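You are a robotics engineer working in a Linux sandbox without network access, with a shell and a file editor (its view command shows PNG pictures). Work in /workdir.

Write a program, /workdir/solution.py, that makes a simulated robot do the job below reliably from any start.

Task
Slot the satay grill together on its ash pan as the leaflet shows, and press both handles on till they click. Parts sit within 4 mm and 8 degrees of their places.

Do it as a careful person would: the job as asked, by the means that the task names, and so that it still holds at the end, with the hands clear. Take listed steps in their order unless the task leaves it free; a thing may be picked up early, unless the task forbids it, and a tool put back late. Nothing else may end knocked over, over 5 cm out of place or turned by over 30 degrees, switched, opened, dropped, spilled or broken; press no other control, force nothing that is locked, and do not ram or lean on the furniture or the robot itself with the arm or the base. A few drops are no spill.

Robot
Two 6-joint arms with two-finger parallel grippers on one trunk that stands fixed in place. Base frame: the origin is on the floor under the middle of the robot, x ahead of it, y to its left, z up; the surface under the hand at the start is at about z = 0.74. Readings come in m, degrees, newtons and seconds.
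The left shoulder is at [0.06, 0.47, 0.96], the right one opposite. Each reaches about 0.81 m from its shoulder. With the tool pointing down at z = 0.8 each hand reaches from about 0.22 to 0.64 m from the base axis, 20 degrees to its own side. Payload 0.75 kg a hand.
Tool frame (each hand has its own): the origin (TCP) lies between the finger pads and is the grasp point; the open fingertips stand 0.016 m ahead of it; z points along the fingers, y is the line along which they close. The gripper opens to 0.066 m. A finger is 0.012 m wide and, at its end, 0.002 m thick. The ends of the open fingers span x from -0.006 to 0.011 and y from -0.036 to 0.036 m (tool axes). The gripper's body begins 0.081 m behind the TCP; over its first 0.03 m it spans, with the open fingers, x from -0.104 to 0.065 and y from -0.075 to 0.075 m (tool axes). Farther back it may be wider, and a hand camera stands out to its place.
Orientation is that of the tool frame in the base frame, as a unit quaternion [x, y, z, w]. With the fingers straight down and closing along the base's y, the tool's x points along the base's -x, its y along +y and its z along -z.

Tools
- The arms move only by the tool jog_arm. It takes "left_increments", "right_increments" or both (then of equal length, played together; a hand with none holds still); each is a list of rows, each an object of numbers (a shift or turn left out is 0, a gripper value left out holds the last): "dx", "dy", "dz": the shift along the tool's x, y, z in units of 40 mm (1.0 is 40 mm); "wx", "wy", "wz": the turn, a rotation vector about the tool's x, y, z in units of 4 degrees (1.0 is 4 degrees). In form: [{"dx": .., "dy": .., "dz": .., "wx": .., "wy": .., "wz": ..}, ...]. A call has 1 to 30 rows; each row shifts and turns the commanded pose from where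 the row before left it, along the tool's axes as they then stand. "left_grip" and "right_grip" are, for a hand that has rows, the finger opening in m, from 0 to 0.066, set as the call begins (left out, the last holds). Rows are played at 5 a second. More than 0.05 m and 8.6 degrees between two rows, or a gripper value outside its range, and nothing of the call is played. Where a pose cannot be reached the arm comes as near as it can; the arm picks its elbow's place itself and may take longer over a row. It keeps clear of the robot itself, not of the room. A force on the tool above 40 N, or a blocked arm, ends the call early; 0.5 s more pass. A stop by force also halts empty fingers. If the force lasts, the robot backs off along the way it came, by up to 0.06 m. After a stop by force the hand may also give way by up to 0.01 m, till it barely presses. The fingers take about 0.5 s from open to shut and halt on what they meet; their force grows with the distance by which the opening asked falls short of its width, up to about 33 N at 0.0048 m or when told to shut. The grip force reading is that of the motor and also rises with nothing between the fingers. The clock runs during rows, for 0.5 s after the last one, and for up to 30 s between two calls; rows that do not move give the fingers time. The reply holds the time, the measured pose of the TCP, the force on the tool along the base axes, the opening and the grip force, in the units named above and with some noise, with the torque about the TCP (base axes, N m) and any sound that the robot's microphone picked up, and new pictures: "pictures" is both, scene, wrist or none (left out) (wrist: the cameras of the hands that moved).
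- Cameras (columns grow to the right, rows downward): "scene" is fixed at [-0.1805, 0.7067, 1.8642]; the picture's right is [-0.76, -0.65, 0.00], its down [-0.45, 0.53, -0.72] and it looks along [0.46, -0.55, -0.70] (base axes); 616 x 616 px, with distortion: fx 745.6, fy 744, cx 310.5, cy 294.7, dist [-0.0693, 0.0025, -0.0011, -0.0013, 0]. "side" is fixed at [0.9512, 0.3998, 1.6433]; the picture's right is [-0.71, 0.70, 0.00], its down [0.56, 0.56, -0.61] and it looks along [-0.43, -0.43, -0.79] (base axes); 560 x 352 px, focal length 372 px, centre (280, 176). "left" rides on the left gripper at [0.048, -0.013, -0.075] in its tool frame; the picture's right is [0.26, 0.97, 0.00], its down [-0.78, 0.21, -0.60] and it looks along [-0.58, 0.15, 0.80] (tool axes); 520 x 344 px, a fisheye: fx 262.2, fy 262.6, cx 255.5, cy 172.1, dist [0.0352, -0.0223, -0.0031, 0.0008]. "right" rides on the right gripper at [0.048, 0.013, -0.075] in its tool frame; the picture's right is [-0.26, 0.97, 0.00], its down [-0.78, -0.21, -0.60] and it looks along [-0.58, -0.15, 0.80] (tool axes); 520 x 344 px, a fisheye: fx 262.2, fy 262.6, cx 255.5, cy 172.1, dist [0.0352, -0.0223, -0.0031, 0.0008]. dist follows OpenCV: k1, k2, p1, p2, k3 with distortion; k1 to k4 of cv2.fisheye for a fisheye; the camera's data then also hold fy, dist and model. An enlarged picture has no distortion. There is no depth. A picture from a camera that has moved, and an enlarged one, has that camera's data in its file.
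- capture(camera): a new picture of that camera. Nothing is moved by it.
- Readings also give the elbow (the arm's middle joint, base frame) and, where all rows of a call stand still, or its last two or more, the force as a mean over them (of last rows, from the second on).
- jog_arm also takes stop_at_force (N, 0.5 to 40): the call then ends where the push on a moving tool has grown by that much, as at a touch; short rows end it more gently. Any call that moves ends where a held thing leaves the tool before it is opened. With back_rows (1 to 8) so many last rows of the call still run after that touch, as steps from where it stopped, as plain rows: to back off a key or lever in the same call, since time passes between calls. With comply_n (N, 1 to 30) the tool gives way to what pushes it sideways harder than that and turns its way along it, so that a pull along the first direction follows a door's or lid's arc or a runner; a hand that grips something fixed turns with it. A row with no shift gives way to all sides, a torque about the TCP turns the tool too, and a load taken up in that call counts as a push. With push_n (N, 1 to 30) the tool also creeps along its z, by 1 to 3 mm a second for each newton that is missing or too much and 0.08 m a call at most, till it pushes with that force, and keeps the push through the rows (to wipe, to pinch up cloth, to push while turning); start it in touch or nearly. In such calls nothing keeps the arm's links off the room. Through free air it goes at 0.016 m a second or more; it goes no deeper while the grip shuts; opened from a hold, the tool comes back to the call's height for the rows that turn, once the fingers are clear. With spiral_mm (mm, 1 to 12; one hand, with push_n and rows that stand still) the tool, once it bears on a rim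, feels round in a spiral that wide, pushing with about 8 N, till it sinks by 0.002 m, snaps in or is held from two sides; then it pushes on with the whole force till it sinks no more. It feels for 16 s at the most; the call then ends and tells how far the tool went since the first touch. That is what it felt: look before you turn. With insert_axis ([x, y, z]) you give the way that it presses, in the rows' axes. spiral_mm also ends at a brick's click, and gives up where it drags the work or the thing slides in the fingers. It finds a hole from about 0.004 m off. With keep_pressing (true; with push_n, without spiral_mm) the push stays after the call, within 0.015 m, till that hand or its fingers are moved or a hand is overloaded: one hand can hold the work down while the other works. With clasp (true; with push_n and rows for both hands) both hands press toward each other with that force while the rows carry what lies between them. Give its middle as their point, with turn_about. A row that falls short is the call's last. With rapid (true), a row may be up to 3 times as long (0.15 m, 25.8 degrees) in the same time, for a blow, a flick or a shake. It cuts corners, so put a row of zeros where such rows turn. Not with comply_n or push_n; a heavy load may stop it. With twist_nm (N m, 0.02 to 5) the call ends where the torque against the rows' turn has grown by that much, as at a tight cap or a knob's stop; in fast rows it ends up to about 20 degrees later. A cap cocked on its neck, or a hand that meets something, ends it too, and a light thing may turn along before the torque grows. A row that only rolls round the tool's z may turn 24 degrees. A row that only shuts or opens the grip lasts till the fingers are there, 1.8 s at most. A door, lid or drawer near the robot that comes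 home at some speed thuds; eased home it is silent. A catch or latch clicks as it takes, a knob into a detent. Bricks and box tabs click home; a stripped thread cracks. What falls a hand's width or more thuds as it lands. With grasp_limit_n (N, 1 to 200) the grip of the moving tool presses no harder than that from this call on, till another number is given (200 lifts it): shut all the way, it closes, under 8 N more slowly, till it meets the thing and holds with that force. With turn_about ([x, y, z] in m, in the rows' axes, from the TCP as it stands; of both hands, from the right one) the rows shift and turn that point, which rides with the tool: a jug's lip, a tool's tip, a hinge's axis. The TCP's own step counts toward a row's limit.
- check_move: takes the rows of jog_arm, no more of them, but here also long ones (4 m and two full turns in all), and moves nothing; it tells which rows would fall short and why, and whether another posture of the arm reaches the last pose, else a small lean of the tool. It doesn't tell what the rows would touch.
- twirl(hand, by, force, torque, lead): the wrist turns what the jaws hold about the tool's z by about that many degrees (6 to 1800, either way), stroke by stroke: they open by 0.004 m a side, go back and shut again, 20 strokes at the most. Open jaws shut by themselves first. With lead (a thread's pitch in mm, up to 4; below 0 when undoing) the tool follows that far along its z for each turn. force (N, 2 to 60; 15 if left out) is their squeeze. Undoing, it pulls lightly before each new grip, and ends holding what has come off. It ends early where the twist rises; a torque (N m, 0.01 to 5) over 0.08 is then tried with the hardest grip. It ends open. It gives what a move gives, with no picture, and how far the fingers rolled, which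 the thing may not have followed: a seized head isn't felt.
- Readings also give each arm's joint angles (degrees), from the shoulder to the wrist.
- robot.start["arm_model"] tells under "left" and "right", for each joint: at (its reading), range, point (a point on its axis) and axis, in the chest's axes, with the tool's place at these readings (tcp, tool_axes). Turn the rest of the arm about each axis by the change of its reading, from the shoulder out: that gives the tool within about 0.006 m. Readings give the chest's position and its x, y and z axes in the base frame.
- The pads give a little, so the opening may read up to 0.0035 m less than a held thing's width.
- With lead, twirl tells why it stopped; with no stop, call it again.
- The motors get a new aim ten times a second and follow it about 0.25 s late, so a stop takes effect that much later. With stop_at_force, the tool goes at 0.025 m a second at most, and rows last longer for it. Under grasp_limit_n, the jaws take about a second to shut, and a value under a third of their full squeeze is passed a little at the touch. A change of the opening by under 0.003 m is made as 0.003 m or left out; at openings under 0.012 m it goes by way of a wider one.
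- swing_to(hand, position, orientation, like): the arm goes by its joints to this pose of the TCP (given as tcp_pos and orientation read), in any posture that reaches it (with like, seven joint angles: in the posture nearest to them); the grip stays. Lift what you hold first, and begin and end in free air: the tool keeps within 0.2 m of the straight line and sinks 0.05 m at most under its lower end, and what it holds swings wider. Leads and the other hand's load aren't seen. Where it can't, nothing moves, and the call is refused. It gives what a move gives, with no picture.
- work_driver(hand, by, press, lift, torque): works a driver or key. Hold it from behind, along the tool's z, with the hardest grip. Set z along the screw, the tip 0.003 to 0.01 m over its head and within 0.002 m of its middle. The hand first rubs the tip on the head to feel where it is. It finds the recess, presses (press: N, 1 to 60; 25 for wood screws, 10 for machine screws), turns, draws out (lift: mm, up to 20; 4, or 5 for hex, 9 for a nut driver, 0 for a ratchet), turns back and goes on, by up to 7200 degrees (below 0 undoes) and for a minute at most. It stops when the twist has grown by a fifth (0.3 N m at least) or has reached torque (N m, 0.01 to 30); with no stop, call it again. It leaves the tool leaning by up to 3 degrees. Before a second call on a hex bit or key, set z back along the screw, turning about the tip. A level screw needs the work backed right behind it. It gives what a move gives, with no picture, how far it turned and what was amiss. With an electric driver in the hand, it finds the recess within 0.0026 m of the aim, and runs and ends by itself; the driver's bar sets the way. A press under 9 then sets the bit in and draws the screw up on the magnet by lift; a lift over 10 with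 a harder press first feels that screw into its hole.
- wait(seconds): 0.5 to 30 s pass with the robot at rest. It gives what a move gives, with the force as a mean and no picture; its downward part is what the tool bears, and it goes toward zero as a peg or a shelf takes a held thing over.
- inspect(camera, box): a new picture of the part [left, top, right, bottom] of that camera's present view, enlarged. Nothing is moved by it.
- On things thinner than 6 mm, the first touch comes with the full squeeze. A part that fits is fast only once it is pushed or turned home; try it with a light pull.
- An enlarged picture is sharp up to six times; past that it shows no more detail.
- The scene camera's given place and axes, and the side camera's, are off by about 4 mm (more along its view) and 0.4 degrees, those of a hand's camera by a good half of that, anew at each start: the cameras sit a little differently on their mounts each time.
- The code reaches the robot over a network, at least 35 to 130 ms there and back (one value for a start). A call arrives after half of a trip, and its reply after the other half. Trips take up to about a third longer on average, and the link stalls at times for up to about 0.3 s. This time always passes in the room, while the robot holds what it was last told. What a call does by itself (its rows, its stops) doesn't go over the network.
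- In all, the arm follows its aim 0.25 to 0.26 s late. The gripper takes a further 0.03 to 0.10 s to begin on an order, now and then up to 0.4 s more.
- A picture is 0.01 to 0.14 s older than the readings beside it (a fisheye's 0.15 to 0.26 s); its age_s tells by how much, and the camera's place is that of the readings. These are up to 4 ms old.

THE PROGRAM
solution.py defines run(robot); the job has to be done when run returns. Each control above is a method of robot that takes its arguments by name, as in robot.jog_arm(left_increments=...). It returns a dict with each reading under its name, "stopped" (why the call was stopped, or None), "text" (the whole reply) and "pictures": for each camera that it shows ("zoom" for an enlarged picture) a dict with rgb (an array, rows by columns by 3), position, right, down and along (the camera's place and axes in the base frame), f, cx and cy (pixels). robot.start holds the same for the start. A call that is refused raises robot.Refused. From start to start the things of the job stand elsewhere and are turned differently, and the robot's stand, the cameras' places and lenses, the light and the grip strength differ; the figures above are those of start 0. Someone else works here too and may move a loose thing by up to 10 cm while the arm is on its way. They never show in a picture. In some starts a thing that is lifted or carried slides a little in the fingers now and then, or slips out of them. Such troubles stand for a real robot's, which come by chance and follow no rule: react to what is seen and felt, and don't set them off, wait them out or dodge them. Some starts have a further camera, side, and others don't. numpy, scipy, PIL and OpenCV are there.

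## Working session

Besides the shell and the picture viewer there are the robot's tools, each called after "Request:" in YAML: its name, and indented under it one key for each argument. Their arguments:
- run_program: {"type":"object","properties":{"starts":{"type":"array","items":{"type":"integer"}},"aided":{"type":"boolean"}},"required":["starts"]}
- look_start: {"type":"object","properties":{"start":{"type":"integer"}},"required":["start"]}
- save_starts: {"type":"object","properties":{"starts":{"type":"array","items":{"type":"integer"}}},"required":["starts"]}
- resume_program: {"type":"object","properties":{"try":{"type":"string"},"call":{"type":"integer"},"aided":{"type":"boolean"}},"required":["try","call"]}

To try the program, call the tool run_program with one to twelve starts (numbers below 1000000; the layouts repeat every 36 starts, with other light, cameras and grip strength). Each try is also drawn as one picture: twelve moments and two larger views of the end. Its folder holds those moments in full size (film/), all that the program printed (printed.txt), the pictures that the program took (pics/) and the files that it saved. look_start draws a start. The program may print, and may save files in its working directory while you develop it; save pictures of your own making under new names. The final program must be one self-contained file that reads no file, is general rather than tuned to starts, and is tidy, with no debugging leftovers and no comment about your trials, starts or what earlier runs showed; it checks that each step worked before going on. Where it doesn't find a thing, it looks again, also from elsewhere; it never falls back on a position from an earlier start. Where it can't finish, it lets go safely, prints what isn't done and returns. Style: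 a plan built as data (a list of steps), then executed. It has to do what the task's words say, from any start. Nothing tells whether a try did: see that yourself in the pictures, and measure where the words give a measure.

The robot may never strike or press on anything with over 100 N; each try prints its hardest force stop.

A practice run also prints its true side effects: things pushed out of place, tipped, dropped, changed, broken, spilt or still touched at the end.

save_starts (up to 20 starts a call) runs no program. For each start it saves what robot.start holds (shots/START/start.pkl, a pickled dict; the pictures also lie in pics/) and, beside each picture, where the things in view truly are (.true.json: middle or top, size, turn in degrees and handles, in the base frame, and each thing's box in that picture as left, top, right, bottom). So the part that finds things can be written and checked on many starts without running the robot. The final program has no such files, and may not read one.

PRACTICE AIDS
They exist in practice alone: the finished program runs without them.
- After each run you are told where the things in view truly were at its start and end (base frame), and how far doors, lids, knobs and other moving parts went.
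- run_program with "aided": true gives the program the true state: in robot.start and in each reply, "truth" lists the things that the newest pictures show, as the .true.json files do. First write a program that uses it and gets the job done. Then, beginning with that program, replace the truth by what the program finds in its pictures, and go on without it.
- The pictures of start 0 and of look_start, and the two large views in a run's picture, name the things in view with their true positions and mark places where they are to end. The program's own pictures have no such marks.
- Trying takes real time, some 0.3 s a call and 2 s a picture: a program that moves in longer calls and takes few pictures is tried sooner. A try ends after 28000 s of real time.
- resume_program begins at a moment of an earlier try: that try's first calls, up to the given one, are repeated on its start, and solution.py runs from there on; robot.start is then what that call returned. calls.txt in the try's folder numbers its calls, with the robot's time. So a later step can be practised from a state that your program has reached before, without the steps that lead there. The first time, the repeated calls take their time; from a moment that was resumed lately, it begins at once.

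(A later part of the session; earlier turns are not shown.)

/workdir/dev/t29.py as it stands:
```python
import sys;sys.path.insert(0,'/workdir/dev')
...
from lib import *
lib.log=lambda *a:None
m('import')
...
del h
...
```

```bash
cd /workdir && cat src/80_job.py
```

```text
# ----------------------------------------------------------------------------- the job

def misplacement(part, T):
    """How far a part is from a pose, and by what angle, whichever way round it may be."""
    middle = pose(part.shape.middle)
    return min((gap(part.pose @ middle @ same, T @ middle) for same in SAME[part.kind]), key=lambda miss: miss[1])


def slip_doubt(part, millimetres=1.5, degrees=2.5):
    """Doubt about a part that may have slid and turned between the pads."""
    return carried(spread((millimetres, 0.4, millimetres), (0.8, degrees, 0.8)), part.local)


class Fitter:
    """Carries out the steps of the plan."""

    def __init__(self, robot):
        self.cell, self.fitted = Cell(robot), {}
        self.stock = Stock(self.cell, self.fitted)
        self.work, self.origin, self.tried, self.clicked, self.draws = None, None, None, set(), 0

    def prepare(self):
        cell = self.cell
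        cell.withdraw()
        cell.find_board()
        for arm in cell.arms:
            cell.calibrate(arm)
            cell.withdraw()
        self.stock.complete()

    # Where a part belongs.

    def place(self, step):
        return self.cell.pan.pose @ pose(np.multiply(step.place, MM), turn(Z, step.yaw))

    def seat(self, step):
        """The step's place, moved along with its supports as they truly stand."""
        place = self.place(step)
        if not step.supports:
            return place
        points, shifts = [], []
        for name in step.supports:
            support, due = self.fitted[name], self.place(STEPS[name])
            stands = min((support.pose @ half for half in HALF_TURNS), key=lambda T: gap(T, due)[1])
            if len(step.supports) == 1:
                return stands @ inverse(due) @ place
            point = np.clip(apply(inverse(due) @ place, ENTRIES[step.kind].height * MM * Z), support.shape.low, support.shape.high)
            points.append((apply(due, point) - place[:3, 3]) * (1, 1, 0))
            shifts.append(apply(stands, point) - apply(due, point))
        yaw = np.cross(points, shifts)[:, 2].sum() / np.square(points).sum()
        return shifted(place, np.mean(shifts, 0) * (1, 1, 0)) @ turned(Z, yaw / DEG)

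    def engaged(self, step, part):
        """Tells whether a part is already between the guides of the step's seat."""
        x, y, z = (apply(inverse(self.place(step)) @ part.pose, part.shape.middle) - part.shape.middle) / MM
        near = np.hypot(x, y) < 8 and -3 < z < ENTRIES[step.kind].height - 3.5
        return part in self.clicked or near and misplacement(part, self.place(step))[1] < 9

    # Looking.

    def observe(self, arms, part, doubt, centre, others=()):
        """Measure these hands, a part, and the fitted parts that matter to it. Tells whether the part was seen."""
        cell, before = self.cell, part.local
        views = cell.look(arms, centre, max(0.075, 0.6 * np.linalg.norm(part.shape.high - part.shape.low)) + 0.02)
        doubts = {self.fitted[name]: spread((1.2, 0.5, 0.4), (1.0, 0.3, 0.5)) for name in others}
        cell.measure(views, arms, {**doubts, part: doubt, cell.pan: level_doubt(cell.pan.pose, 0.2, 0.05, 0.01, 0.01)})
        if part.match < 0.6:
            first = part.local, part.seen, part.match
            part.local, part.doubt = before, 16 * doubt
            fit(views, cell.bodies(), [part], [part], guesses=80, rounds=5)
            if part.match < first[2] + 0.1:
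                part.local, part.seen, part.match = first
        if part.kind == "bar":
            refit(views, cell.bodies(), part, [(3 * (x == 0), part.local @ pose(x * MM * X), doubt + spread((4, 0, 0), 0))
                                               for x in range(-96, 97, 8)])
        log('  see', part.kind, round(part.seen), round(part.match, 2), mmdeg(untwist(inverse(before) @ part.local)), [(round(v.seen), round(v.match, 2)) for v in views], 'trim', *[(arm.hand.pose - arm.modelled(arm.joints, arm.errors))[:3, 3] / MM for arm in arms])
        snap(part.kind, views, cell.bodies())
        return part.match > 0.45

    def lose(self, part):
        """Forget a part that is not where it was thought to be, and seek it from there."""
        log('LOST', part.kind)
        self.cell.parts.remove(part)
        self.work = None
        self.stock.complete(part.pose[:3, 3])

    # Handling.

    def pinch(self, hold):
        """Shut the fingers; open them again unless they have met the expected width. Tells whether they have."""
        arm = hold.arm
        arm.rest(4, grip=0)
        log('grasp', arm.name, hold.part.kind, arm.opening / MM, mmdeg(untwist(inverse(arm.hand.pose) @ hold.where @ hold.grip)))
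        holding = max(hold.width - 4 * MM, hold.width / 2) < arm.opening < hold.width + 4 * MM
        if not holding:
            arm.rest(3, grip=hold.opening)
        return holding

    def take_over(self, hold):
        """Note that a part is now between the pads, which have lined it up."""
        arm, part = hold.arm, hold.part
        miss = untwist(inverse(arm.hand.pose) @ hold.where @ hold.grip)
        part.parent, part.local = arm.hand, twist(miss * (1, 0, 1, 0, 1, 0)) @ inverse(hold.grip)
        arm.held, arm.held_width, self.work = part, hold.width, part

    def release(self, arm, opening):
        if arm.held.parent is arm.hand:
            arm.held.attach(self.cell.board)
        arm.held = None
        arm.rest(3, grip=opening)

    def back_away(self, arm, direction):
        """Move straight on till the hand and its load are clear or the arm is at its end. Tells whether it could.

        A nearly straight elbow keeps its angle meanwhile; the hand leans a little instead.
        """
        start, way = arm.hand.pose, 0

        def station(length):
            T, stretch = shifted(start, length * direction), arm.stretch(start)
            return arm.leant_to(T, stretch if stretch > EASY_REACH else min(arm.stretch(T), EASY_REACH), 70 * length)

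        for length in np.arange(0.004, 0.16, 0.004):
            if arm.strain(station(length)) > max(12, 1.2 * arm.strain(start)):
                break
            way = length
            if all(self.cell.room(arm, arm.joints_for(station(way)), opening, enough=0.02) >= 0.02 for opening in (0, None)):
                break
        arm.follow([arm.joints_for(station(share * way)) for share in eased(way / 0.01)], free=False)
        return gap(arm.hand.pose, station(way))[0] < 0.01

    def close_in(self, hold, direction, watchers, doubt):
        """Bring the open fingers round a part, looking on the way.

        Gives the hold as it has then to be, or None if the part has to be sought anew.
        Where a fingertip lands on something too soon, it tries again a little to either side.
        """
        cell, arm, part = self.cell, hold.arm, hold.part
        offset = inverse(part.pose) @ hold.where
        opening = min(hold.opening + 2 * abs((inverse(offset @ hold.grip) @ hold.grip)[1, 3]), WIDE_OPEN)
        cell.travel(arm, arm.joints_for(shifted(hold.where @ hold.grip, 0.045 * direction)), grip=opening)
        if not self.observe([arm] + watchers, part, doubt, apply(part.pose, part.shape.middle)):
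            return None
        tool = part.pose @ offset @ hold.grip
        if max(np.divide(gap(tool, hold.where @ hold.grip), (0.008, 6))) > 1 + 2 * len(watchers):
            if part.kind in HOOKS and not watchers:
                return None
            raise Trouble(f"the {part.kind} has moved")
        cell.glide(arm, shifted(tool, 0.033 * direction), within=3 * MM)
        for aside in (0, 2.5, -2.5, 4.5, -4.5):
            aim = tool @ pose(aside * MM * Y)
            arm.follow(arm.line(shifted(aim, 11 * MM * direction), 0.01), free=False)
            cell.glide(arm, aim, 0.005, 2 * MM, tries=2, free=False)
            if (arm.hand.pose - tool)[:3, 3] @ direction < 3.5 * MM:
                break
        return hold._replace(where=part.pose @ offset)

    def pick(self, step, hold):
        arm, part, out = hold.arm, hold.part, way_out(hold.where @ hold.grip)
        final = self.close_in(hold, out, [], level_doubt(part.pose, 2, 2, 0.4, 0.6))
        if final is None:
            return self.lose(part)
        engaged = self.engaged(step, part)
        if not engaged:
            self.origin = part.pose
        if not self.pinch(final):
            self.back_away(arm, out)
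            if part.kind in HOOKS and not engaged:
                self.lose(part)
            raise Trouble(f"the {arm.name} hand does not get hold of the {part.kind}")
        self.take_over(final)
        if not engaged and not self.back_away(arm, Z):
            arm.follow(arm.line(final.where @ hold.grip, 0.005), free=False)
            self.release(arm, hold.opening)
            part.pose = self.origin
            raise Trouble(f"the {part.kind} does not come loose")

    def hand_over(self, hold):
        cell, part, taker = self.cell, hold.part, hold.arm
        giver = cell.other(taker)
        cell.travel(giver, giver.joints_for(hold.where @ inverse(part.local)))
        giver.rest()
        final = self.close_in(hold._replace(where=part.pose), -(part.pose @ hold.grip)[:3, 2], [giver], slip_doubt(part))
        if final is None:
            raise Trouble(f"the {part.kind} is not seen in the {giver.name} hand")
        if not self.pinch(final):
            self.back_away(taker, -taker.hand.pose[:3, 2])
            raise Trouble(f"the {taker.name} hand does not get hold of the {part.kind}")
        self.take_over(final)
        self.release(giver, giver.held_width + 0.022)
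        self.back_away(giver, -giver.hand.pose[:3, 2])

    def put_down(self, hold):
        cell, arm, part = self.cell, hold.arm, hold.part
        cell.travel(arm, arm.joints_for(shifted(hold.where, 0.025 * Z) @ hold.grip))
        self.observe([arm], part, slip_doubt(part), part.pose[:3, 3])
        Descent(arm, hold.where, ONTO_THE_BOARD).lower(-1.5)
        self.release(arm, hold.opening)
        part.pose = hold.where
        self.back_away(arm, way_out(arm.hand.pose))

    def put_in(self, step, hold):
        """Bring the held part over its seat, line it up by sight, let it down, and let go."""
        cell, arm, part = self.cell, hold.arm, hold.part
        watcher, offset, entry = cell.other(arm), inverse(self.seat(step)) @ hold.where, ENTRIES[step.kind]
        lift, inward = offset[2, 3] * Z, -np.sign(step.place[1]) * cell.pan.pose[:3, 1]
        descent, arm.heard_click = Descent(arm, shifted(hold.where, -lift), entry, inward), False
        engaged = self.engaged(step, part)
        if not engaged:
            cell.travel(arm, arm.joints_for(descent.tool(entry.height + 14)))
            arm.rest()
        lower_edges = apply(part.pose, part.shape.skin[part.shape.skin[:, 2] < 0.02][::4])
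        arms = [arm, watcher][:1 + cell.aim_camera(watcher, lower_edges, lambda d: 5 * (d[:, 2] - 0.6) ** 2,
                                                   [arm.joints_for(hold.where @ hold.grip)])]
        for attempt in range(6):
            seen = self.observe(arms, part, slip_doubt(part), descent.station(entry.height)[:3, 3], step.supports)
            engaged = (engaged or attempt > 0) and seen and self.engaged(step, part)
            descent.goal = shifted((self.place(step) if engaged else self.seat(step)) @ offset, -lift)
            if not engaged:
                if not seen or max(np.divide(gap(inverse(part.local), hold.grip), (0.008, 6))) > 1:
                    raise Trouble(f"the {part.kind} has slid in the fingers")
                descent.line_up()
            looks = [h for h in entry.looks if lift[2] / MM < h < descent.height() - 5]
            arrived = descent.lower(max(looks, default=lift[2] / MM - 1.5))
            if arrived and not looks or arm.heard_click or descent.height() < entry.drop:
                break
            if not arrived:
                descent.relieve(wholly=attempt == 2)
        else:
            raise Trouble(f"the {step.name} does not go in")
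        arm.rest(2)
        self.release(arm, hold.opening)
        part.pose = min((self.place(step) @ half for half in HALF_TURNS), key=lambda T: gap(T, descent.goal)[1])
        self.back_away(arm, way_out(arm.hand.pose))
        self.verify(step, part, arms)

    def approach(self, hold, doubt):
        """Close in on a thing from above; for a hold without width, with shut fingers."""
        self.tried = hold
        final = self.close_in(hold if hold.width else hold._replace(opening=0), Z, [], doubt)
        if final is None:
            if hold.part in self.cell.parts:
                self.lose(hold.part)
            raise Trouble(f"the {hold.part.kind} is not seen where it was")
        return final

    def reach_for(self, thing, grips, doubt):
        """Bring whichever hand has it easier to one of these grips on a thing."""
        tables = [Holds(self.cell, arm, thing, grips, [thing.pose], 0, 0.045) for arm in self.cell.arms]
        holds = cheapest([(directly, table, table) for table in tables])
        if not holds:
            raise Trouble(f"no hand reaches the {thing.kind}")
        return self.approach(holds[0], doubt)

    def rake(self, hook, end):
        """Move a part that no grip reaches to where one does, with the shut fingertips hooked on its side."""
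        arm, part, tip = hook.arm, hook.part, apply(hook.grip, FINGERTIP)
        moved = apply(inverse(hook.where) @ end.where @ inverse(part.pose) @ hook.where, (tip[0], part.shape.high[1] + 2 * MM, 0))
        hook = self.approach(hook, level_doubt(part.pose, 2, 2, 0.4, 0.6))
        start, direction = hook.where @ hook.grip, -hook.where[:3, 1]
        path = arm.line(shifted(start, (tip - moved)[1] * direction), 0.005, start)
        arm.follow([path[0], *itertools.takewhile(lambda q: self.cell.room(arm, q, ignore=[part]) > 0, path)], free=False)
        arm.follow(arm.line(shifted(arm.hand.pose, 0.04 * Z - 0.008 * direction), 0.01), free=False)
        part.pose = end.where
        self.lose(part)

    def draw_board(self, distance):
        """Pinch an empty rack and draw the board's left end this much nearer, bearing a part of its weight."""
        cell, board = self.cell, self.cell.board
        hold = self.reach_for(board, RACK_GRIPS, level_doubt(board.pose, 0.5, 0.05, 0.01, 0.01))
        arm, start = hold.arm, board.pose

        def swung(way):
            return start @ pose(BOARD_PIVOT) @ turned(Z, way / (RACK - BOARD_PIVOT)[1] / DEG) @ pose(-BOARD_PIVOT)

        stopped, gone, force = not self.pinch(hold), 0, 9
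        while not stopped and gone < distance and force < 23:
            stopped = arm.push(swung(gone + 4 * MM) @ hold.grip, 0.55 * Z - X, [force] * 2)
            before, gone = gone, (apply(start @ hold.grip, FINGERTIP) - apply(arm.hand.pose, FINGERTIP))[0]
            log('  swing', round(force, 1), round(gone / MM, 1), arm.reply[arm.name + '_force'])
            force += np.clip(2 - 0.5 * (gone - before) / MM, -1, 2)
        arm.rest(2)
        arm.rest(3, grip=hold.opening)
        self.back_away(arm, Z)
        cell.follow_board([swung(share * gone) for share in np.linspace(0, 1, 5)])

    def bring_board_near(self):
        """Swing the board nearer if its far half is beyond the arms."""
        first = self.cell.table.pose[0, 3]
        while self.draws < 2:
            excess = self.cell.board.pose[0, 3] - max(FARTHEST_BOARD, first - LONGEST_DRAW)
            if excess < 0.012:
                return
            self.draws += 1
            self.draw_board(excess * (1 - RACK[1] / BOARD_PIVOT[1]))

    def press(self, step, handle):
        """Press on a handle's top with the shut fingertips, harder and harder, till it clicks."""
        hold = self.reach_for(handle, PRESSES, spread(1.5, 1.5))
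        arm = hold.arm
        arm.heard_click = False
        for force in range(8, 37, 4):
            stopped = arm.push(hold.where @ hold.grip, -Z, [force - 2, force, force])
            sunk = apply(inverse(hold.where) @ arm.hand.pose, FINGERTIP) - apply(hold.grip, FINGERTIP)
            log('  press', force, sunk / MM, arm.reply[arm.name + '_force'])
            if stopped or arm.heard_click or np.abs(sunk).max() > 8 * MM:
                break
        arm.rest(2)
        self.back_away(arm, Z)
        arm.rest(2, grip=WIDE_OPEN)
        self.verify(step, handle, [arm])

    def verify(self, step, part, arms):
        """See whether a part that the first of these hands has just left sits in its place."""
        if arms[0].heard_click and step.kind == "handle":
            self.clicked.add(part)
        if not self.observe(arms, part, spread(1.5, 1.5), apply(part.pose, part.shape.middle), step.supports):
            return self.lose(part)
        distance, angle = misplacement(part, self.place(step))
        log('PLACED', step.name, '%.1f mm %.1f deg' % (distance / MM, angle), mmdeg(untwist(inverse(self.cell.pan.pose) @ part.pose))[:3])
        if distance < ENTRIES[step.kind].play * MM and angle < 4 and (part in self.clicked or step.kind != "handle"):
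            self.fitted[step.name], self.work = part, None

    def resting_places(self, part):
        """Endings at which a part can be left for a while."""
        if "plate" in part.kind:
            return [(self.origin @ half, 0, 0.04) for half in HALF_TURNS]
        rolls = zip(ROLLS, (0, 15, 15, 15) if part.kind == "handle" else (0,))
        return [(part.shape.spun(T, roll), cost, 0.04) for T, (roll, cost) in itertools.product(free_spots(self.cell, part), rolls)]

    def pass_on(self, hold):
        """Hand the held part over, or lay it down, as this hold asks."""
        arm = hold.arm if hold.arm.held else self.cell.other(hold.arm)
        if self.cell.room(arm, arm.joints) < 0.01:
            self.back_away(arm, Z)
        (self.put_down if arm is hold.arm else self.hand_over)(hold)

    def advance(self, step):
        """Do the next thing that brings a part for this step nearer to its seat."""
        if step.supports and not self.work:
            self.bring_board_near()
        cell, place = self.cell, self.place(step)
        if not self.work and not self.stock.loose(step.kind):
            self.stock.complete()
        loose = self.stock.loose(step.kind)
        part = self.work or next((p for p in loose if misplacement(p, place)[0] < 0.018), None)
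        for most in (DEAR, DEAREST):
            part = part or easiest(cell, loose, most)
            holds = not part and step.kind in HOOKS and cheapest([way for p in loose for way in rakings(cell, p)], most)
            if holds:
                return self.rake(*holds)
        if not part:
            raise Trouble(f"no {step.kind} is within reach")
        engaged = self.engaged(step, part)
        if engaged and step.kind == "handle" and part in loose and part not in self.clicked:
            return self.press(step, part)
        holds = choose_way(cell, part, [ending for ending in endings(step.kind, self.seat(step))
                                        if not engaged or gap(ending[0], part.pose)[1] < 90])
        last = holds and len(holds) == 1
        if not holds and not ("plate" in step.kind and part in loose):
            holds = choose_way(cell, part, self.resting_places(part))
        if not holds:
            raise Trouble(f"the {step.kind} cannot be brought to its place")
        self.tried = holds[0]
        if last:
            return self.put_in(step, holds[0])
        return self.pick(step, holds[0]) if part in loose else self.pass_on(holds[0])

    def recover(self, step):
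        """After a trouble: get the hands free, and take note of what has slipped out of them."""
        for arm in self.cell.arms:
            part = arm.held
            if part and arm.opening < 0.4 * arm.held_width:
                self.release(arm, 0.02)
                self.back_away(arm, Z)
                below = [T for T in (self.origin, self.seat(step)) if np.linalg.norm((T - part.pose)[:2, 3]) < 0.03]
                if below:
                    part.pose = below[0]
                else:
                    self.lose(part)
            elif self.cell.room(arm, arm.joints) < 0.01:
                self.back_away(arm, Z)

    def start_afresh(self, step):
        """Lay aside the part that keeps giving trouble, and find it anew."""
        self.put_back()
        parts = [part for part in self.stock.loose(step.kind) if not self.engaged(step, part)]
        if parts and not any(arm.held for arm in self.cell.arms):
            self.lose(self.tried.part if self.tried and self.tried.part in parts else parts[0])

    def carry_out(self, step):
        troubles, troubled = 0, False
        log('STEP', step.name, 't', self.cell.arms[0].reply['t'])
        for arm in self.cell.arms:
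            arm.failures.clear()
        for _ in range(36):
            dump(self, f'state_{len(_R[0].log) - 1}.pkl')
            try:
                if troubled:
                    self.recover(step)
                    if troubles % 3 == 0 and step.kind in HOOKS:
                        self.start_afresh(step)
                troubled, self.tried = False, None
                self.advance(step)
            except Trouble as trouble:
                log('TROUBLE', trouble)
                troubles, troubled = troubles + 1, True
                if troubles > 8:
                    raise
                if self.tried:
                    self.tried.arm.failures.append(self.tried.where @ self.tried.grip)
            if step.name in self.fitted:
                return
        raise Trouble(f"the {step.name} does not come to sit")

    def audit(self):
        """Look the whole grill over; steps whose parts have left their places count as not done."""
        cell = self.cell
        for arm in cell.arms:
            cell.aim_camera(arm, apply(cell.pan.pose, PATCH * (0.5, 0.5, 0) + (0, arm.side * 0.04, 0.1)),
                            lambda d: 5 * (d[:, 2] - 0.8) ** 2)
        views = cell.look(cell.arms, apply(cell.pan.pose, 0.06 * Z), 0.17)
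        cell.measure(views, cell.arms, {part: spread(1.2, 1) for part in self.fitted.values()})
        snap('audit', views, cell.bodies())
        for name, part in list(self.fitted.items()):
            distance, angle = misplacement(part, self.place(STEPS[name]))
            log('AUDIT', name, round(part.seen), round(part.match, 2), '%.1f mm %.1f deg' % (distance / MM, angle))
            gone = part.kind in ("bar", "handle") and part.seen > 20 and part.match < 0.35
            if distance > (2 + ENTRIES[part.kind].play / 2) * MM or angle > 6.5 or gone:
                del self.fitted[name]

    def put_back(self):
        """Bring a part that is still in a hand to where it can be left."""
        for _ in range(2):
            holds = any(arm.held for arm in self.cell.arms) and choose_way(self.cell, self.work, self.resting_places(self.work))
            if holds:
                self.pass_on(holds[0])

    def let_go(self):
        """Set a part that is still in a hand down on whatever is under it."""
        for arm in self.cell.arms:
            if arm.held:
                stations = [shifted(arm.hand.pose, -depth * Z) for depth in np.arange(0, 0.4, 0.002)]
                touch = next((T for T in stations if self.cell.room(arm, arm.joints_for(T)) < MM), stations[0])
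                arm.follow(arm.line(touch, 0.008), free=False)
                self.release(arm, min(arm.held_width + 0.014, WIDE_OPEN))
                self.back_away(arm, way_out(arm.hand.pose))


def run(robot):
    fitter = Fitter(robot)

    def assemble():
        fitter.prepare()
        for _ in range(3):
            steps = [step for step in PLAN if step.name not in fitter.fitted]
            for step in steps:
                fitter.carry_out(step)
            if steps:
                fitter.audit()

    for stage in (assemble, fitter.put_back, fitter.let_go, fitter.cell.withdraw):
        try:
            stage()
        except (Trouble, robot.Refused) as trouble:
            print("Trouble:", trouble)
    undone = [step.name for step in PLAN if step.name not in fitter.fitted]
    print("Not in place: " + ", ".join(undone) if undone else "The grill is together and both handles have clicked.")
```

```bash
cd /workdir && cat dev/ed.py dev/t29.py dev/t31.py dev/q.sh dev/l.sh && cat src/40_arm.py
```

```text
def sub(f,a,b,n=1):
    import glob
    if '/' not in f: f=glob.glob(f'/workdir/src/{f}*')[0]
    s=open(f).read(); assert a in s,(f,a); open(f,'w').write(s.replace(a,b,n))
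def cut(f,a,b,new):
    import glob
    f=glob.glob(f'/workdir/src/{f}*')[0];s=open(f).read();i=s.index(a);j=s.index(b,i) if b else len(s);open(f,'w').write(s[:i]+new+s[j:])
import sys;sys.path.insert(0,'/workdir/dev')
import lib,resource
from lib import *
lib.log=lambda *a:None
m('import')
c,V,low,high=undump('/workdir/v/hunt_023_start53.pkl');m('load');print([v.rgb.shape for v in V[3:6]])
high=high+(0,0.03,0.04)
for kind in('grate','bar'):
    h=Hunt(kind,V,c.things(),low,high);m(len(h.points))
    p=h.next(lambda *a:V[0]);m('next')
del h
f=undump(sorted(glob.glob('/workdir/runs/023_start37/state_*.pkl'),key=lambda s:int(re.findall(r'(\d+)\.pkl',s)[0]))[-1]);patch(f);m('load')
h=choose_way(f.cell,f.work,f.resting_places(f.work));m('way')
import sys;sys.path.insert(0,'/workdir/dev')
from lib import *
for d in sorted(glob.glob('/workdir/runs/'+sys.argv[1]+'_start*')):
    t=open(d+'/printed.txt',errors='ignore').read()
    m=re.search(r'STEP far side plate(.*?)(STEP|$)',t,re.S)
    if not m: continue
    n=re.search(r'\[(\d+) \d+s\] way directly \S+ \w#\d+ c\S+ lean\d+ \S+ \S+ s\d+ n\d+\n',m[1])[1]
    f=undump(f'{d}/state_{n}.pkl');o=[]
    for k in CROSS_PLATES:
        a=re.findall('PLACED '+k+r' (\S+) mm (\S+) deg',t)
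        o.append('/'.join(x[1] for x in a).rjust(7)+' >%4.1f'%np.degrees((inverse(f.cell.pan.pose)@f.fitted[k].pose)[1,2]))
    print(d[14:17],d.split('start')[1].ljust(2),' |'.join(o),' downs',m[1].count(' down '))
#!/bin/bash
# troubles of runs: dev/q.sh 017
for d in /workdir/runs/$1*; do echo "== $(basename $d)"; grep -a 'TROUBLE\|REPLY\|LOST\|Error\|Trouble\|BOARD\|Not in\|grill is\|forget' $d/printed.txt | grep -av "REPLY \['heard: snap'\]" | sed 's/ [0-9]*s\]/]/; s/; the commanded.*//; s/(the readings.*//' | uniq -c | tr -s ' ' | cut -c1-${2:-130}; done
#!/bin/bash
# dev/l.sh run from to [exclude] : log lines between call numbers
grep -a '^\[' /workdir/runs/$1/printed.txt | awk -v a=$2 -v b=$3 '{n=substr($1,2)+0} n>=a&&n<=b' | grep -av "${4:-zzz}" | sed 's/\[(.*trim.*//; s/stopped in row \([0-9]*\).*\] \[/STOP \1 [/; s/stopped in row.*/STOP/; s/ [0-9]*s\]/]/' | tr -s ' ' | cut -c1-${5:-150}
# ------------------------------------------------------------------------------- arms

UPPER_ARM_END, FOREARM_LENGTH, HAND_LENGTH = np.array([0.0595, 0, 0.3]), 0.3, 0.1997
JOINT_RANGE = np.array([(-60, 110), (-60, 70), (20, 160), (-150, 150), (10, 123), (-172, 172)])
FULL_REACH, EASY_REACH, WIDE_OPEN = 0.603, 0.56, 0.066
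RESTING = np.array([15.0, -10, 100, 0, 85, 15])
GIVE = np.array([0, 0.3, 0.2, 0.6, 0.6, 0.6])  # degrees for each newton metre
# With the elbow straighter than this, the friction of shoulder and elbow reads as a force that
# stops the arm if they turn against each other. So there they are always urged the same way.
STRAIGHT_ELBOW, URGE = 55, np.array([0, -0.2, 0.4, 0, -0.2, 0])
SINKING = np.array([0, 10.4, 5.2, 0, 0, 0]) * MM  # of the wrist for each degree, at full stretch


class Servo:
    """Learns by how much each soft joint stays behind its command, from friction and from weight.

    The state is: the error of the commanded pose, the friction, a drifting rest and the give
    under a load (six numbers each), the arm's own sag (four), and how the shoulder's friction
    grows with what it bears.
    """

    def __init__(self):
        self.state = np.r_[np.zeros(6), 0.15, 1.15, 0.4, 0.17, 0.22, 0.17, np.zeros(6), GIVE, 2.8, 2.5, 1.1, 1.0, 0.085]
        self.doubt = block_diag(spread((2, 2, 10), (1, 1, 0.2)), np.diag(np.r_[
            0.04, 0.15, 0.08, 0.05, 0.05, 0.05, np.full(6, 0.05), 0, 0.08, 0.1, 0.3, 0.3, 0.3, 0.5, 1.5, 0.5, 2.0, 0.025] ** 2))

    @staticmethod
    def terms(q, ways, load):
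        """The matrix that gives command minus angle from the state, for joints that move these ways."""
        slant = np.sin(np.cumsum([q[1] + 11, q[2] - 11, q[4] * np.cos(q[3] * DEG)]) * DEG) * (-0.3, -0.3, -0.1)
        sag = np.zeros((6, 4))
        sag[[1, 1, 2, 4], range(4)] = slant[0] + slant[1], slant[2], slant[1], slant[2]
        binding = np.eye(6)[1] * ways * (abs(slant @ (19, 13, 7) + load[1]) - 7)
        return np.c_[np.zeros((6, 6)), np.diag(ways), np.eye(6), np.diag(load), sag, binding]

    def unsettle(self, degrees):
        self.doubt[12:18, 12:18] += np.diag(np.square(degrees * np.array([0.5, 2, 1, 1, 1, 1])))

    def lose_command(self):
        self.doubt[:6], self.doubt[:, :6] = 0, 0
        self.doubt[:6, :6] = spread((2.5, 2.5, 6), 0.5)

    def learn(self, terms, lead, aim):
        """Take in a measured lead, given how the joints follow the aim; gives the correction of the command."""
        noise = aim @ spread(0.6, 0.16) @ aim.T + 0.06 ** 2 * np.eye(len(lead))
        gain = self.doubt @ terms.T @ np.linalg.inv(terms @ self.doubt @ terms.T + noise)
        self.state += gain @ (lead - terms @ self.state)
        self.doubt -= gain @ terms @ self.doubt
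        correction = twist(self.state[:6])
        self.state[:6] = 0
        return correction


class Arm:
    """One arm: its kinematics, their calibration by its camera, and its moves."""

    def __init__(self, robot, name):
        self.robot, self.name, self.side = robot, name, 1 if name == "left" else -1
        start = robot.start
        self.shoulder = np.add(start["chest position"], start["arm_model"][name]["point"][1]).round(3)
        self.errors, self.sightings, self.trim, self.failures = np.zeros(18), [], None, []
        self.error_prior = block_diag(np.diag(np.square([1.3, 0.6, 0.8, 3.5, 2, 2.5])), spread((12, 12, 5), 0.3), spread(0.7, 0.2))
        self.error_doubt = self.error_prior
        self.hand = Frame(pose(), shape=PALM, traced=False)
        self.tips = [Frame(pose(), self.hand, FINGER_TIPS[s]) for s in SIGNS]
        self.gripper = [self.hand] + self.tips + [Frame(pose(), tip, FINGER_ROOTS[s], traced=False)
                                                  for s, tip in zip(SIGNS, self.tips)]
        self.links = [Frame(pose(), shape=shape, traced=False) for shape in (UPPER_ARM, FOREARM)]
        self.held, self.held_width, self.servo, self.still, self.heard_click = None, 0, Servo(), True, False
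        self.read(start)
        self.command = self.chain(self.joints)[-1]
        self.anchor = pose(self.command[:3, 3])
        self.camera = Frame(inverse(self.command) @ camera_pose(start["pictures"][name]), self.hand)

    # Kinematics, as the motors have them and as they truly are.

    def chain(self, q):
        upper = turn(Z, -self.side * q[0]) @ turn(Y, q[1])
        lower = upper @ turn(Y, q[2]) @ turn(Z, -self.side * q[3])
        hand = lower @ turn(Y, q[4]) @ turn(Z, -self.side * q[5])
        elbow = self.shoulder + upper @ UPPER_ARM_END
        tcp = elbow + FOREARM_LENGTH * lower[:, 2] + HAND_LENGTH * hand[:, 2]
        return pose(self.shoulder, upper), pose(elbow, lower), pose(tcp, hand)

    def solve(self, T):
        """Joint angles for one pose of the tool, or for a stack of them."""
        x, y, z = (T[..., :3, 3] - HAND_LENGTH * T[..., :3, 2] - self.shoulder).T
        a, b, c = np.linalg.norm(UPPER_ARM_END), FOREARM_LENGTH, np.sqrt(x * x + y * y + z * z)
        crook = np.arctan2(UPPER_ARM_END[0], UPPER_ARM_END[2])
        rise, bend = np.arccos(np.clip([(a * a + c * c - b * b) / (2 * a * c), (c * c - a * a - b * b) / (2 * a * b)], -1, 1))
        heading, pitch = np.arctan2(y, x), np.arccos(z / c) - rise
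        forearm = Rotation.from_euler("ZY", np.stack([heading, pitch + bend], -1)).as_matrix()
        u, v, w = (forearm.swapaxes(-1, -2) @ T[..., :3, :3]).T
        return np.stack([-self.side * heading, pitch - crook, bend + crook, -self.side * np.arctan2(w[1], w[0]),
                         np.arccos(np.clip(w[2], -1, 1)), -self.side * np.arctan2(v[2], -u[2])], -1) / DEG

    def swung(self, q, shoulder, elbow):
        """These joint angles with the shoulder and the elbow turned on, and the hand pointing as before."""
        before, after = (self.chain(angles)[-1] for angles in (q, q + np.array([0, shoulder, elbow, 0, 0, 0])))
        return self.solve(shifted(before, apply(after, -HAND_LENGTH * Z) - apply(before, -HAND_LENGTH * Z)))

    def bent(self, q):
        """These joint angles, with the hand drawn nearer if the elbow is too straight."""
        more = STRAIGHT_ELBOW + 2 - q[2]
        return self.swung(q, -more / 2, more) if more > 1 else q

    def stand(self, errors):
        return pose(self.shoulder) @ twist(errors[6:12]) @ pose(-self.shoulder)

    def modelled(self, q, errors):
        return self.stand(errors) @ self.chain(q + errors[:6])[-1] @ twist(errors[12:])

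    def trimmed(self, T):
        return T if self.trim is None else self.trim @ T

    def motor_pose(self, T):
        return inverse(self.trimmed(self.stand(self.errors))) @ T @ inverse(twist(self.errors[12:]))

    def joints_for(self, T):
        return self.solve(self.motor_pose(T)) - self.errors[:6]

    def stretch(self, T):
        """Distance from the shoulder to the wrist with the tool at T."""
        T = self.motor_pose(T)
        return np.linalg.norm(T[..., :3, 3] - HAND_LENGTH * T[..., :3, 2] - self.shoulder, axis=-1)

    def leant_to(self, T, stretch, most):
        """The pose T, turned by so many degrees at the most, so that the arm's stretch comes near to this."""
        reach = unit(apply(T, -HAND_LENGTH * Z) - self.shoulder)
        axis = np.cross(T[:3, 2], reach)
        angle = (self.stretch(T) - stretch) / (HAND_LENGTH * np.linalg.norm(axis) + MM) / DEG
        return pose(T[:3, 3], turn(unit(axis), np.clip(angle, -most, most)) @ T[:3, :3])

    def strain(self, T):
        """How awkward it is to hold the tool at T; inf where the arm cannot.

        Near full stretch the joints' friction reads as a large force, which stops the arm.
        """
        stretch, q = self.stretch(T), self.joints_for(T)
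        room = np.minimum(q - JOINT_RANGE[:, 0], JOINT_RANGE[:, 1] - q).min(-1)
        strain = (np.maximum([(stretch - EASY_REACH) / 0.014, (stretch - 0.58) / 0.0045, (18 - room) / 9], 0) ** 3).sum(0)
        return np.where((stretch > FULL_REACH - 3 * MM) | (room < 2), np.inf, strain)

    def aversion(self, tools):
        """What each of these poses of the tool costs for having gone wrong more than once."""
        count = sum((np.linalg.norm((tools - T)[:, :3, 3], axis=1) < 0.025) & (np.linalg.norm((tools - T)[:, :3, :3], axis=(1, 2)) < 0.4)
                    for T in self.failures)
        return 5 * count * (count - 1)

    def posture(self, q, opening):
        """Set the arm's frames to these joint angles and this opening of the fingers."""
        for link, T in zip(self.links, self.chain(q + self.errors[:6])):
            link.local = self.stand(self.errors) @ T
        self.hand.local = self.trimmed(self.modelled(q, self.errors))
        for s, tip in zip(SIGNS, self.tips):
            tip.local = pose(Y * s * opening / 2)

    def sensitivity(self, q):
        back = inverse(self.modelled(q, self.errors))
        moves = np.array([back @ self.modelled(q, self.errors + 1e-6 * e) for e in np.eye(len(self.errors))])
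        return moves[:, [0, 1, 2, 2, 0, 1], [3, 3, 3, 1, 2, 0]].T / 1e-6

    def doubt(self):
        J = self.sensitivity(self.joints)
        return J @ self.error_doubt @ J.T + spread(0.8, 0.15)

    def seat_camera(self, shots):
        """Learn how the camera sits on the hand from the fingers' outlines in some shots."""
        camera, told, found = self.camera, self.camera.local, []
        for q, opening, view in shots:
            self.posture(q, opening)
            camera.local, camera.doubt = told, spread((2.5, 2.5, 5), 0.25)
            found.append((fit([view], self.gripper, [camera], guesses=150, rounds=5), camera.local))
        camera.local, camera.doubt = best(found), spread(1, 0.25)
        for q, opening, view in shots * 2:
            self.posture(q, opening)
            camera.doubt = camera.doubt + spread(0.1, 0.005)
            fit([view], self.gripper, [camera])
        log('mount', self.name, camera.local[:3, 3] / MM, [round(v.match, 2) for _, _, v in shots])

    def calibrate(self):
        """Take the hand's pose as it was just seen, and fit the arm's errors to all such sightings."""
        self.sightings = self.sightings[:10] + self.sightings[10:][-25:] + [(self.joints, self.hand.local, self.hand.doubt)]
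        for _ in range(3 if len(self.sightings) < 6 else 1):
            total = np.linalg.inv(self.error_prior)
            pull = -total @ self.errors
            for q, seen, doubt in self.sightings:
                J, miss = self.sensitivity(q), untwist(inverse(self.modelled(q, self.errors)) @ seen)
                weight = np.linalg.inv(doubt + spread(0.5, 0.08))
                if len(self.sightings) >= 6:
                    weight /= np.sqrt(1 + miss @ weight @ miss / 12)
                total, pull = total + J.T @ weight @ J, pull + J.T @ weight @ miss
            self.error_doubt = np.linalg.inv(total)
            self.errors = self.errors + self.error_doubt @ pull

    def believe_sighting(self):
        """Let small moves from here on start from the hand's pose as it was just seen."""
        self.trim = self.hand.local @ inverse(self.modelled(self.joints, self.errors))

    # Readings and moves.

    def read(self, reply):
        """Take the joint angles from a reply, sharpened by the tool's pose, which is read more finely."""
        q = np.delete(reply[self.name + "_joint angles"], 2).astype(float)
        told = pose(reply[self.name + "_tcp_pos"], Rotation.from_quat(reply[self.name + "_orientation"]).as_matrix())
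        back = inverse(self.chain(q)[-1])
        J = np.array([untwist(back @ self.chain(q + 0.01 * e)[-1]) / 0.01 for e in np.eye(6)]).T
        weight = np.linalg.inv(spread(0.12, 0.04))
        self.joints = q + np.linalg.solve(J.T @ weight @ J + np.eye(6) / 0.035 ** 2, J.T @ weight @ untwist(back @ told))
        self.opening, self.reply = reply[self.name + "_width"], reply
        self.posture(self.joints, self.opening)

    def send(self, commands, **options):
        """Play commanded joint angles, one for each row. Tells whether the robot stopped short."""
        rows, poses = [], [self.command]
        for q in commands:
            start, goal = poses[-1], self.chain(q)[-1]
            count = int(max(np.divide(gap(start, goal), (0.048, 8.3)))) + 1
            for k in range(count):
                poses.append(blend(start, goal, (k + 1) / count))
                step = untwist(inverse(poses[-2]) @ poses[-1]) / np.repeat([0.04, 4 * DEG], 3)
                rows.append(dict(zip(("dx", "dy", "dz", "wx", "wy", "wz"), step.round(7).tolist())))
        if "grip" in options:
            options[self.name + "_grip"] = float(options.pop("grip"))
        for first in range(0, len(rows), 30):
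            self.read(self.robot.jog_arm(**{self.name + "_increments": rows[first:first + 30]}, **options))
            self.command, self.still = poses[-1], False
            self.heard_click |= bool(re.search("heard:.*(snap|click)", self.reply["text"]))
            log_reply(self)
            stopped = self.reply["stopped"] or "out of reach" in self.reply["text"]
            if stopped:
                self.command = self.chain(self.joints + 0.8 * self.lead(self.joints))[-1]
                self.anchor = pose(self.command[:3, 3])
                self.servo.lose_command()
                break
        if self.held and self.opening < 0.4 * self.held_width:
            raise Trouble(f"the {self.held.kind} slipped out of the {self.name} hand")
        return bool(stopped)

    def levers(self, q, point):
        """The torques with which the joints make a point of the tool push with one newton along each axis."""
        upper, lower, hand = self.chain(q)
        axes = [-self.side * Z, upper[:3, 1], upper[:3, 1], -self.side * lower[:3, 2], lower[:3, 1], -self.side * hand[:3, 2]]
        pivots = [self.shoulder] * 2 + [lower[:3, 3]] + [apply(hand, -HAND_LENGTH * Z)] * 3
        return np.cross(axes, apply(hand, point) - pivots)

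    def terms(self, q, ways):
        """The servo model's terms, with the load that the hand holds."""
        part = self.held
        load = self.levers(q, apply(part.local, part.shape.middle)) @ Z * WEIGHTS[part.kind] if part else np.zeros(6)
        return self.servo.terms(q, ways, load)

    def lead(self, q, ways=0):
        """By how much the command has to be ahead of joints that move these ways."""
        return self.terms(q, ways * np.ones(6)) @ self.servo.state

    def tacked(self, start, path):
        """The path, changed so that near full stretch shoulder and elbow take turns, first the one that lifts."""
        def crossing(step):
            change = step[1] - step[0]
            return np.sign(change[2]) * (change[1] * change[2] < -1e-9 and min(step[0][2], step[1][2]) < STRAIGHT_ELBOW)

        for crossed, steps in itertools.groupby(zip([start, *path], path), crossing):
            (first, *_), rows = zip(*steps)
            top = np.minimum(first, rows[-1])
            up, down = (first - top) @ SINKING, (rows[-1] - top) @ SINKING
            if crossed and min(up, down) > 2 * MM:
                between = first + (rows[-1] - first) * up / (up + down)
                top = self.swung(between, *(top - between)[1:3])
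                distance = gap(self.chain(first)[-1], self.chain(rows[-1])[-1])[0]
                pace = np.clip(distance / len(rows), 4 * MM, (up + down) / len(rows))
                rows = [a + (b - a) * share for a, b, way in ((first, top, up), (top, rows[-1], down)) for share in eased(way / pace)]
            yield from rows

    def follow(self, path, free=True, **options):
        """Run through joint angles, one set for each row, leading each joint by what it stays behind.

        In free air, the outcome teaches the servo model.
        """
        before, path, commands, ways, sinking = self.joints, list(self.tacked(self.joints, path)), [], np.zeros(6), 0
        for q, last in zip(path, [before, *path]):
            ways = np.clip(ways + (q - last) / (0.05, 0.04, 0.1, 0.15, 0.15, 0.2), -1, 1)
            sinking = np.clip(sinking + (q - last) @ SINKING / (0.4 * MM), -1, 1)
            if q[2] < STRAIGHT_ELBOW:
                ways[1:3], q = sinking, q + sinking * URGE
            commands.append(q + self.lead(q, ways))
        stopped = self.send(commands + commands[-1:], **options)
        self.servo.unsettle(0.01 + 0.008 * np.sqrt(np.abs(self.joints - before)))
        if free and not stopped:
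            terms, commanded = self.terms(self.joints, ways), self.solve(self.command)
            nudges = np.array([twist(e) for e in np.eye(6) * 1e-5])
            terms[:, :6] = (commanded - self.solve(self.anchor @ nudges @ inverse(self.anchor) @ self.command)).T / 1e-5
            aim = (commanded - self.solve(self.command @ nudges)).T / 1e-5
            moved = self.joints - before
            telling = (np.abs(ways) == 1) & ((np.abs(moved) > 0.1) | ((path[-1] - self.joints) * ways > 0.06))
            telling[1:3] &= path[-1][2] >= STRAIGHT_ELBOW or moved[1:3] * sinking > 0.1
            correction = self.servo.learn(terms[telling], (commanded - self.joints)[telling], aim[telling])
            self.command = self.anchor @ correction @ inverse(self.anchor) @ self.command
        return stopped

    def rest(self, rows=1, **options):
        """Command the joints to where they are, so that they neither creep nor push."""
        q = self.joints + 0.5 * URGE * (self.joints[2] < STRAIGHT_ELBOW)
        self.send([q + self.lead(q)] * rows, **options)
        self.still = True

    def push(self, T, direction, forces):
        """Push along a direction with the fingertips at T, with one of these forces in each row."""
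        q = self.joints_for(T)
        ways = np.clip((q - self.joints_for(shifted(T, -3 * MM * direction))) / 0.1, -1, 1)
        give = GIVE * (self.levers(q, FINGERTIP) @ direction)
        return self.send(q + self.lead(q, ways) + np.outer(forces, give))

    def line(self, goal, pace, start=None):
        """Joint angles along the straight way to a pose, at about pace metres a row."""
        start = self.hand.pose if start is None else start
        distance, angle = gap(start, goal)
        return [self.joints_for(blend(start, goal, share)) for share in eased(max(distance, angle / 200) / pace)]


def eased(rows):
    """Shares of a way for a move of about so many rows that starts and ends gently."""
    count = int(np.ceil(rows + min(rows, 2)))
    speed = np.minimum(np.minimum(np.arange(count) + 1, (count - 0.6 - np.arange(count)) * 0.8), 2)
    return np.cumsum(speed) / speed.sum() if count else np.ones(1)


def clearance(movers, others, enough=0.03):
    """The least distance between two sets of bodies, looked at up to enough."""
    least = enough
    others = [(b.shape, b.pose) for b in others]
    boxes = np.array([apply(T, shape.box) for shape, T in others])
    lows, highs = boxes.min(1), boxes.max(1)
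    for mover in movers:
        T = mover.pose
        box = apply(T, mover.shape.box)
        for k in np.flatnonzero(np.maximum(lows - box.max(0), box.min(0) - highs).max(1) < least):
            between = inverse(others[k][1]) @ T
            for one, other, M in ((mover.shape, others[k][0], between), (others[k][0], mover.shape, inverse(between))):
                points = apply(M, one.skin)
                points = points[((points > other.low - enough) & (points < other.high + enough)).all(1)]
                least = min(least, other.outside(points).min(initial=enough))
    return least
```

```bash
cd /workdir && python3 dev/t31.py '02[345]' 2>&1 | tail -40
```

```text
023 16     0.5 >-0.1 |5.1/0.4 >-0.3 |    0.2 >-0.1  downs 8
023 37     0.1 >-0.1 |    0.1 > 0.1 |4.3/0.2 >-0.0  downs 5
023 38 4.3/3.3/0.2 >-0.1 |    0.1 >-0.0 |    0.3 >-0.1  downs 4
023 39     0.2 >-0.2 |    0.1 > 0.0 |    0.2 > 0.2  downs 7
023 41 5.4/0.3 >-0.0 |    0.1 > 0.0 |    0.1 >-0.1  downs 4
023 42 5.6/0.6 >-0.2 |    0.2 >-0.0 |    0.2 >-0.0  downs 15
023 44     0.2 >-0.1 |5.4/5.2/5.2/5.2/5.3/0.1 > 0.0 |    0.2 >-0.1  downs 5
023 45     0.1 >-0.1 |5.1/5.2/0.1 >-0.1 |    0.2 >-0.1  downs 5
023 48 3.8/5.1/0.1 >-0.1 |    0.1 >-0.1 |    0.1 > 0.1  downs 31
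023 49     0.3 >-0.1 |    0.2 >-0.0 |    0.2 >-0.1  downs 4
023 50     0.2 >-0.1 |    0.1 >-0.1 |    0.5 > 0.0  downs 8
023 53 5.4/5.0/0.4 >-0.1 |    0.1 > 0.1 |    0.4 >-0.2  downs 21
024 16     0.5 >-0.1 |    0.1 >-0.0 |    0.1 >-0.0  downs 10
024 18     0.1 >-0.1 |    2.1 > 2.1 |    0.1 >-0.0  downs 5
024 19     0.5 >-0.1 |    0.3 > 0.0 |    0.1 >-0.1  downs 7
024 20 5.4/0.1 >-0.1 |    0.1 > 0.0 |    0.1 > 0.0  downs 5
024 21     0.1 >-0.1 |    0.1 >-0.0 |    0.3 >-0.0  downs 11
024 22     0.3 >-0.2 |    0.2 >-0.1 |4.0/0.1 >-0.0  downs 4
024 23     0.2 >-0.1 |    0.2 > 0.1 |    0.0 >-0.0  downs 5
024 37     0.3 >-0.1 |    0.1 > 0.1 |    0.1 >-0.1  downs 6
024 45     0.2 >-0.1 |5.3/5.2/0.1 >-0.1 |    0.1 >-0.1  downs 5
024 50 4.1/2.7 >-2.6 |    0.3 >-0.0 |    0.3 >-0.2  downs 43
024 52     2.4 > 2.4 |    0.2 >-0.0 |    0.1 >-0.1  downs 9
024 53     0.1 >-0.0 |5.4/0.2 > 0.0 |    0.4 > 0.1  downs 9
025 16 5.4/0.3 >-0.1 |5.2/5.1/0.4 >-0.2 |    0.3 >-0.0  downs 5
025 42     0.2 >-0.1 |    0.1 >-0.1 |    0.2 > 0.0  downs 6
025 43 5.4/3.6/0.1 >-0.1 |5.2/5.3/0.1 > 0.1 |5.0/0.2 >-0.2  downs 5
025 46     0.2 >-0.1 |5.2/0.2 >-0.0 |4.3/0.2 >-0.1  downs 5
025 48     0.2 >-0.1 |    0.1 >-0.0 |    0.1 >-0.1  downs 67
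025 53     0.2 >-0.1 |    0.3 > 0.0 |    0.4 >-0.2  downs 4
025 54     0.3 >-0.1 |    0.1 >-0.0 |    0.3 >-0.0  downs 8
025 57     0.2 >-0.1 |5.3/0.1 >-0.0 |    0.4 >-0.3  downs 5
025 58     2.3 > 2.3 |    0.0 >-0.0 |    0.3 >-0.0  downs 40
025 75     0.1 >-0.1 |    0.1 > 0.1 |    0.2 > 0.0  downs 5
025 76     0.2 >-0.1 |    0.2 > 0.0 |    0.2 > 0.1  downs 5
```

```bash
cd /workdir && grep -a 'STEP' runs/025_start48/printed.txt | head -6; grep -a 'STEP' runs/025_start58/printed.txt | head -6
```

```text
[57 154s] STEP right end plate t 29.9
[104 265s] STEP left end plate t 141.3
[146 370s] STEP dividing plate t 208.6
[196 488s] STEP far side plate t 272.3
[515 1710s] STEP near side plate t 843.5
[549 1790s] STEP right grate t 964.2
[57 147s] STEP right end plate t 31.9
[104 276s] STEP left end plate t 151.5
[134 362s] STEP dividing plate t 209.5
[185 508s] STEP far side plate t 275.6
[388 1332s] STEP near side plate t 409.1
[448 1474s] STEP right grate t 749.4
```

```bash
cd /workdir && dev/l.sh 025_start48 215 300 'route\|aim' 120 | head -70
```

```text
[217] see side plate 110 0.88 [-0.41 -0.13 -0.35 -0.02 -0.17 0.05] 
[219] glide right 2 miss 2.26 mm 0.27 deg 
[221] glide right 1 miss 1.54 mm 0.15 deg 
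[222] grasp right side plate 2.8 [ 0.93 -0.14 0.64 0.01 0.14 0.03]
[224] way directly 6.7 r#4 c6.7 lean50 at(-19,57) w3/31 s569 n2
[225] travel right 18 err [-0.13 -0.32 0.85 -0.07 -0.42 -0.39]
[227] travel left 28 err [ 0.21 0.01 -0.11 0.76 0.08 -0.47]
[232] see side plate 154 0.92 [-0.14 0.54 0.3 0.44 0.04 0.2 ] 
[233] line [-1.65 1.17 -2.21 0.51 0.19 0.05]
[234] line [-0.54 0.71 -1.71 0.04 0.03 -0.34]
[235] down 53 [-0.5 -3.84 51.23 0.36 0.11 -0.2 ] [-10.2, -5.0, 1.9]
[236] down 40 [ 0.85 -4.23 44.21 0.18 -0.37 -0.45] [-6.4, -2.4, 2.6]
[237] down 40 [ 2.79 -4.47 42.96 0.12 -0.73 -0.41] [-2.6, -1.0, 2.9]
[238] down 40 [ 3.09 -4.31 42.26 0.18 -0.52 -0.48] [1.5, 1.8, 3.8]
[244] see side plate 152 0.89 [-2.65 0.53 -0.43 0.45 3.12 -0.01] 
[245] down 40 [ 1.04 -4.07 44.35 0.23 -0.18 -0.52] [-3.8, -1.8, 2.3]
[246] down 40 [ 1.59 -3.29 41.72 0.43 -0.32 -0.44] [-16.4, -5.6, 0.6]
[247] down 28 [ 2.97 -4.9 40.58 0.21 -0.82 -0.72] [-7.5, -4.2, 8.7]
[248] down 28 [ 2.82 -5.48 39.11 0.11 -1.15 -0.62] [4.0, 0.1, 8.3]
[249] down 28 [ 2.5 -5.51 38.88 0.33 -1.07 -0.71] [-3.5, -2.5, 6.5]
[255] see side plate 148 0.87 [-2.13 -0.35 -0.45 -0.23 2.85 -0.28] 
[256] down 40 [ 2.28 -4.78 44.6 0.67 -0.64 -0.59] [11.4, 6.0, 5.4]
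[257] down 40 [ 0.57 -5.2 43.02 0.62 -0.43 -0.7 ] [4.7, 0.5, 5.4]
[258] down 40 [ 1.27 -3.84 42.11 0.34 -0.21 -0.34] [-5.2, -1.2, 3.6]
[264] see side plate 142 0.87 [-0.23 -0.11 0.02 -0.22 0.01 0.32] 
[265] down 40 [ 1.65 -4.54 44.99 0.56 -0.58 -0.36] [5.9, 2.4, 3.2]
[267] down 40 [ 1.12 -4.2 46.73 0.29 -0.37 0.06] [16.2, 7.6, -1.7]
[269] down 40 [ 4.14 -5.25 47.68 0.04 -0.76 -0.2 ] [8.8, 3.7, 6.2]
[275] see side plate 155 0.88 [-0.37 -0.04 -0.23 -0.03 0.46 -0.33] 
[275] TROUBLE the side plate has slid in the fingers
[276] way directly 8.5 r#4 c8.5 lean57 at(-20,55) w3/31 s562 n4
[277] travel right 2 err [-0.03 -0.12 -0.05 -0.11 -0.04 0.16]
[282] see side plate 155 0.9 [-0.13 0.07 0.17 0.08 -0.03 0.12] 
[283] line [-0.94 1.67 -1.3 0.39 0.23 -0.08]
[284] line [-0.19 0.18 0.06 0.09 0.17 0.01]
[285] down 53 [ 0.07 -7. 59.41 -0.14 -0.25 -0.09] [-0.5, -0.3, 4.5]
[286] down 53 [ 0.63 -6.73 59.39 -0.21 -0.42 0.07] [-3.7, -3.1, 4.9]
[287] down 53 [ 1.65 -7.36 59.26 -0.4 -0.79 -0.22] [6.1, 2.3, 5.8]
[293] see side plate 147 0.9 [ 0.07 -0.27 -0.21 -0.13 0.14 -0.13] 
[294] line [ 0.59 1.02 -1.43 0.14 -0.03 -0.14]
[295] down 53 [-1.24 -2.67 49.57 0.62 0.19 0.13] [-14.2, -7.2, 1.0]
[296] down 40 [ 3.32 -3.22 44.8 0.51 -0.24 0.12] [-20.4, -9.5, 3.7]
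[298] down 40 [ 0.91 -3.38 45.05 0.14 -0.06 0.05] [17.4, 8.1, -0.8]
[300] down 40 [ 5.07 -3.3 45.42 0.22 -0.82 0.32] [14.2, 6.3, 6.2]
```

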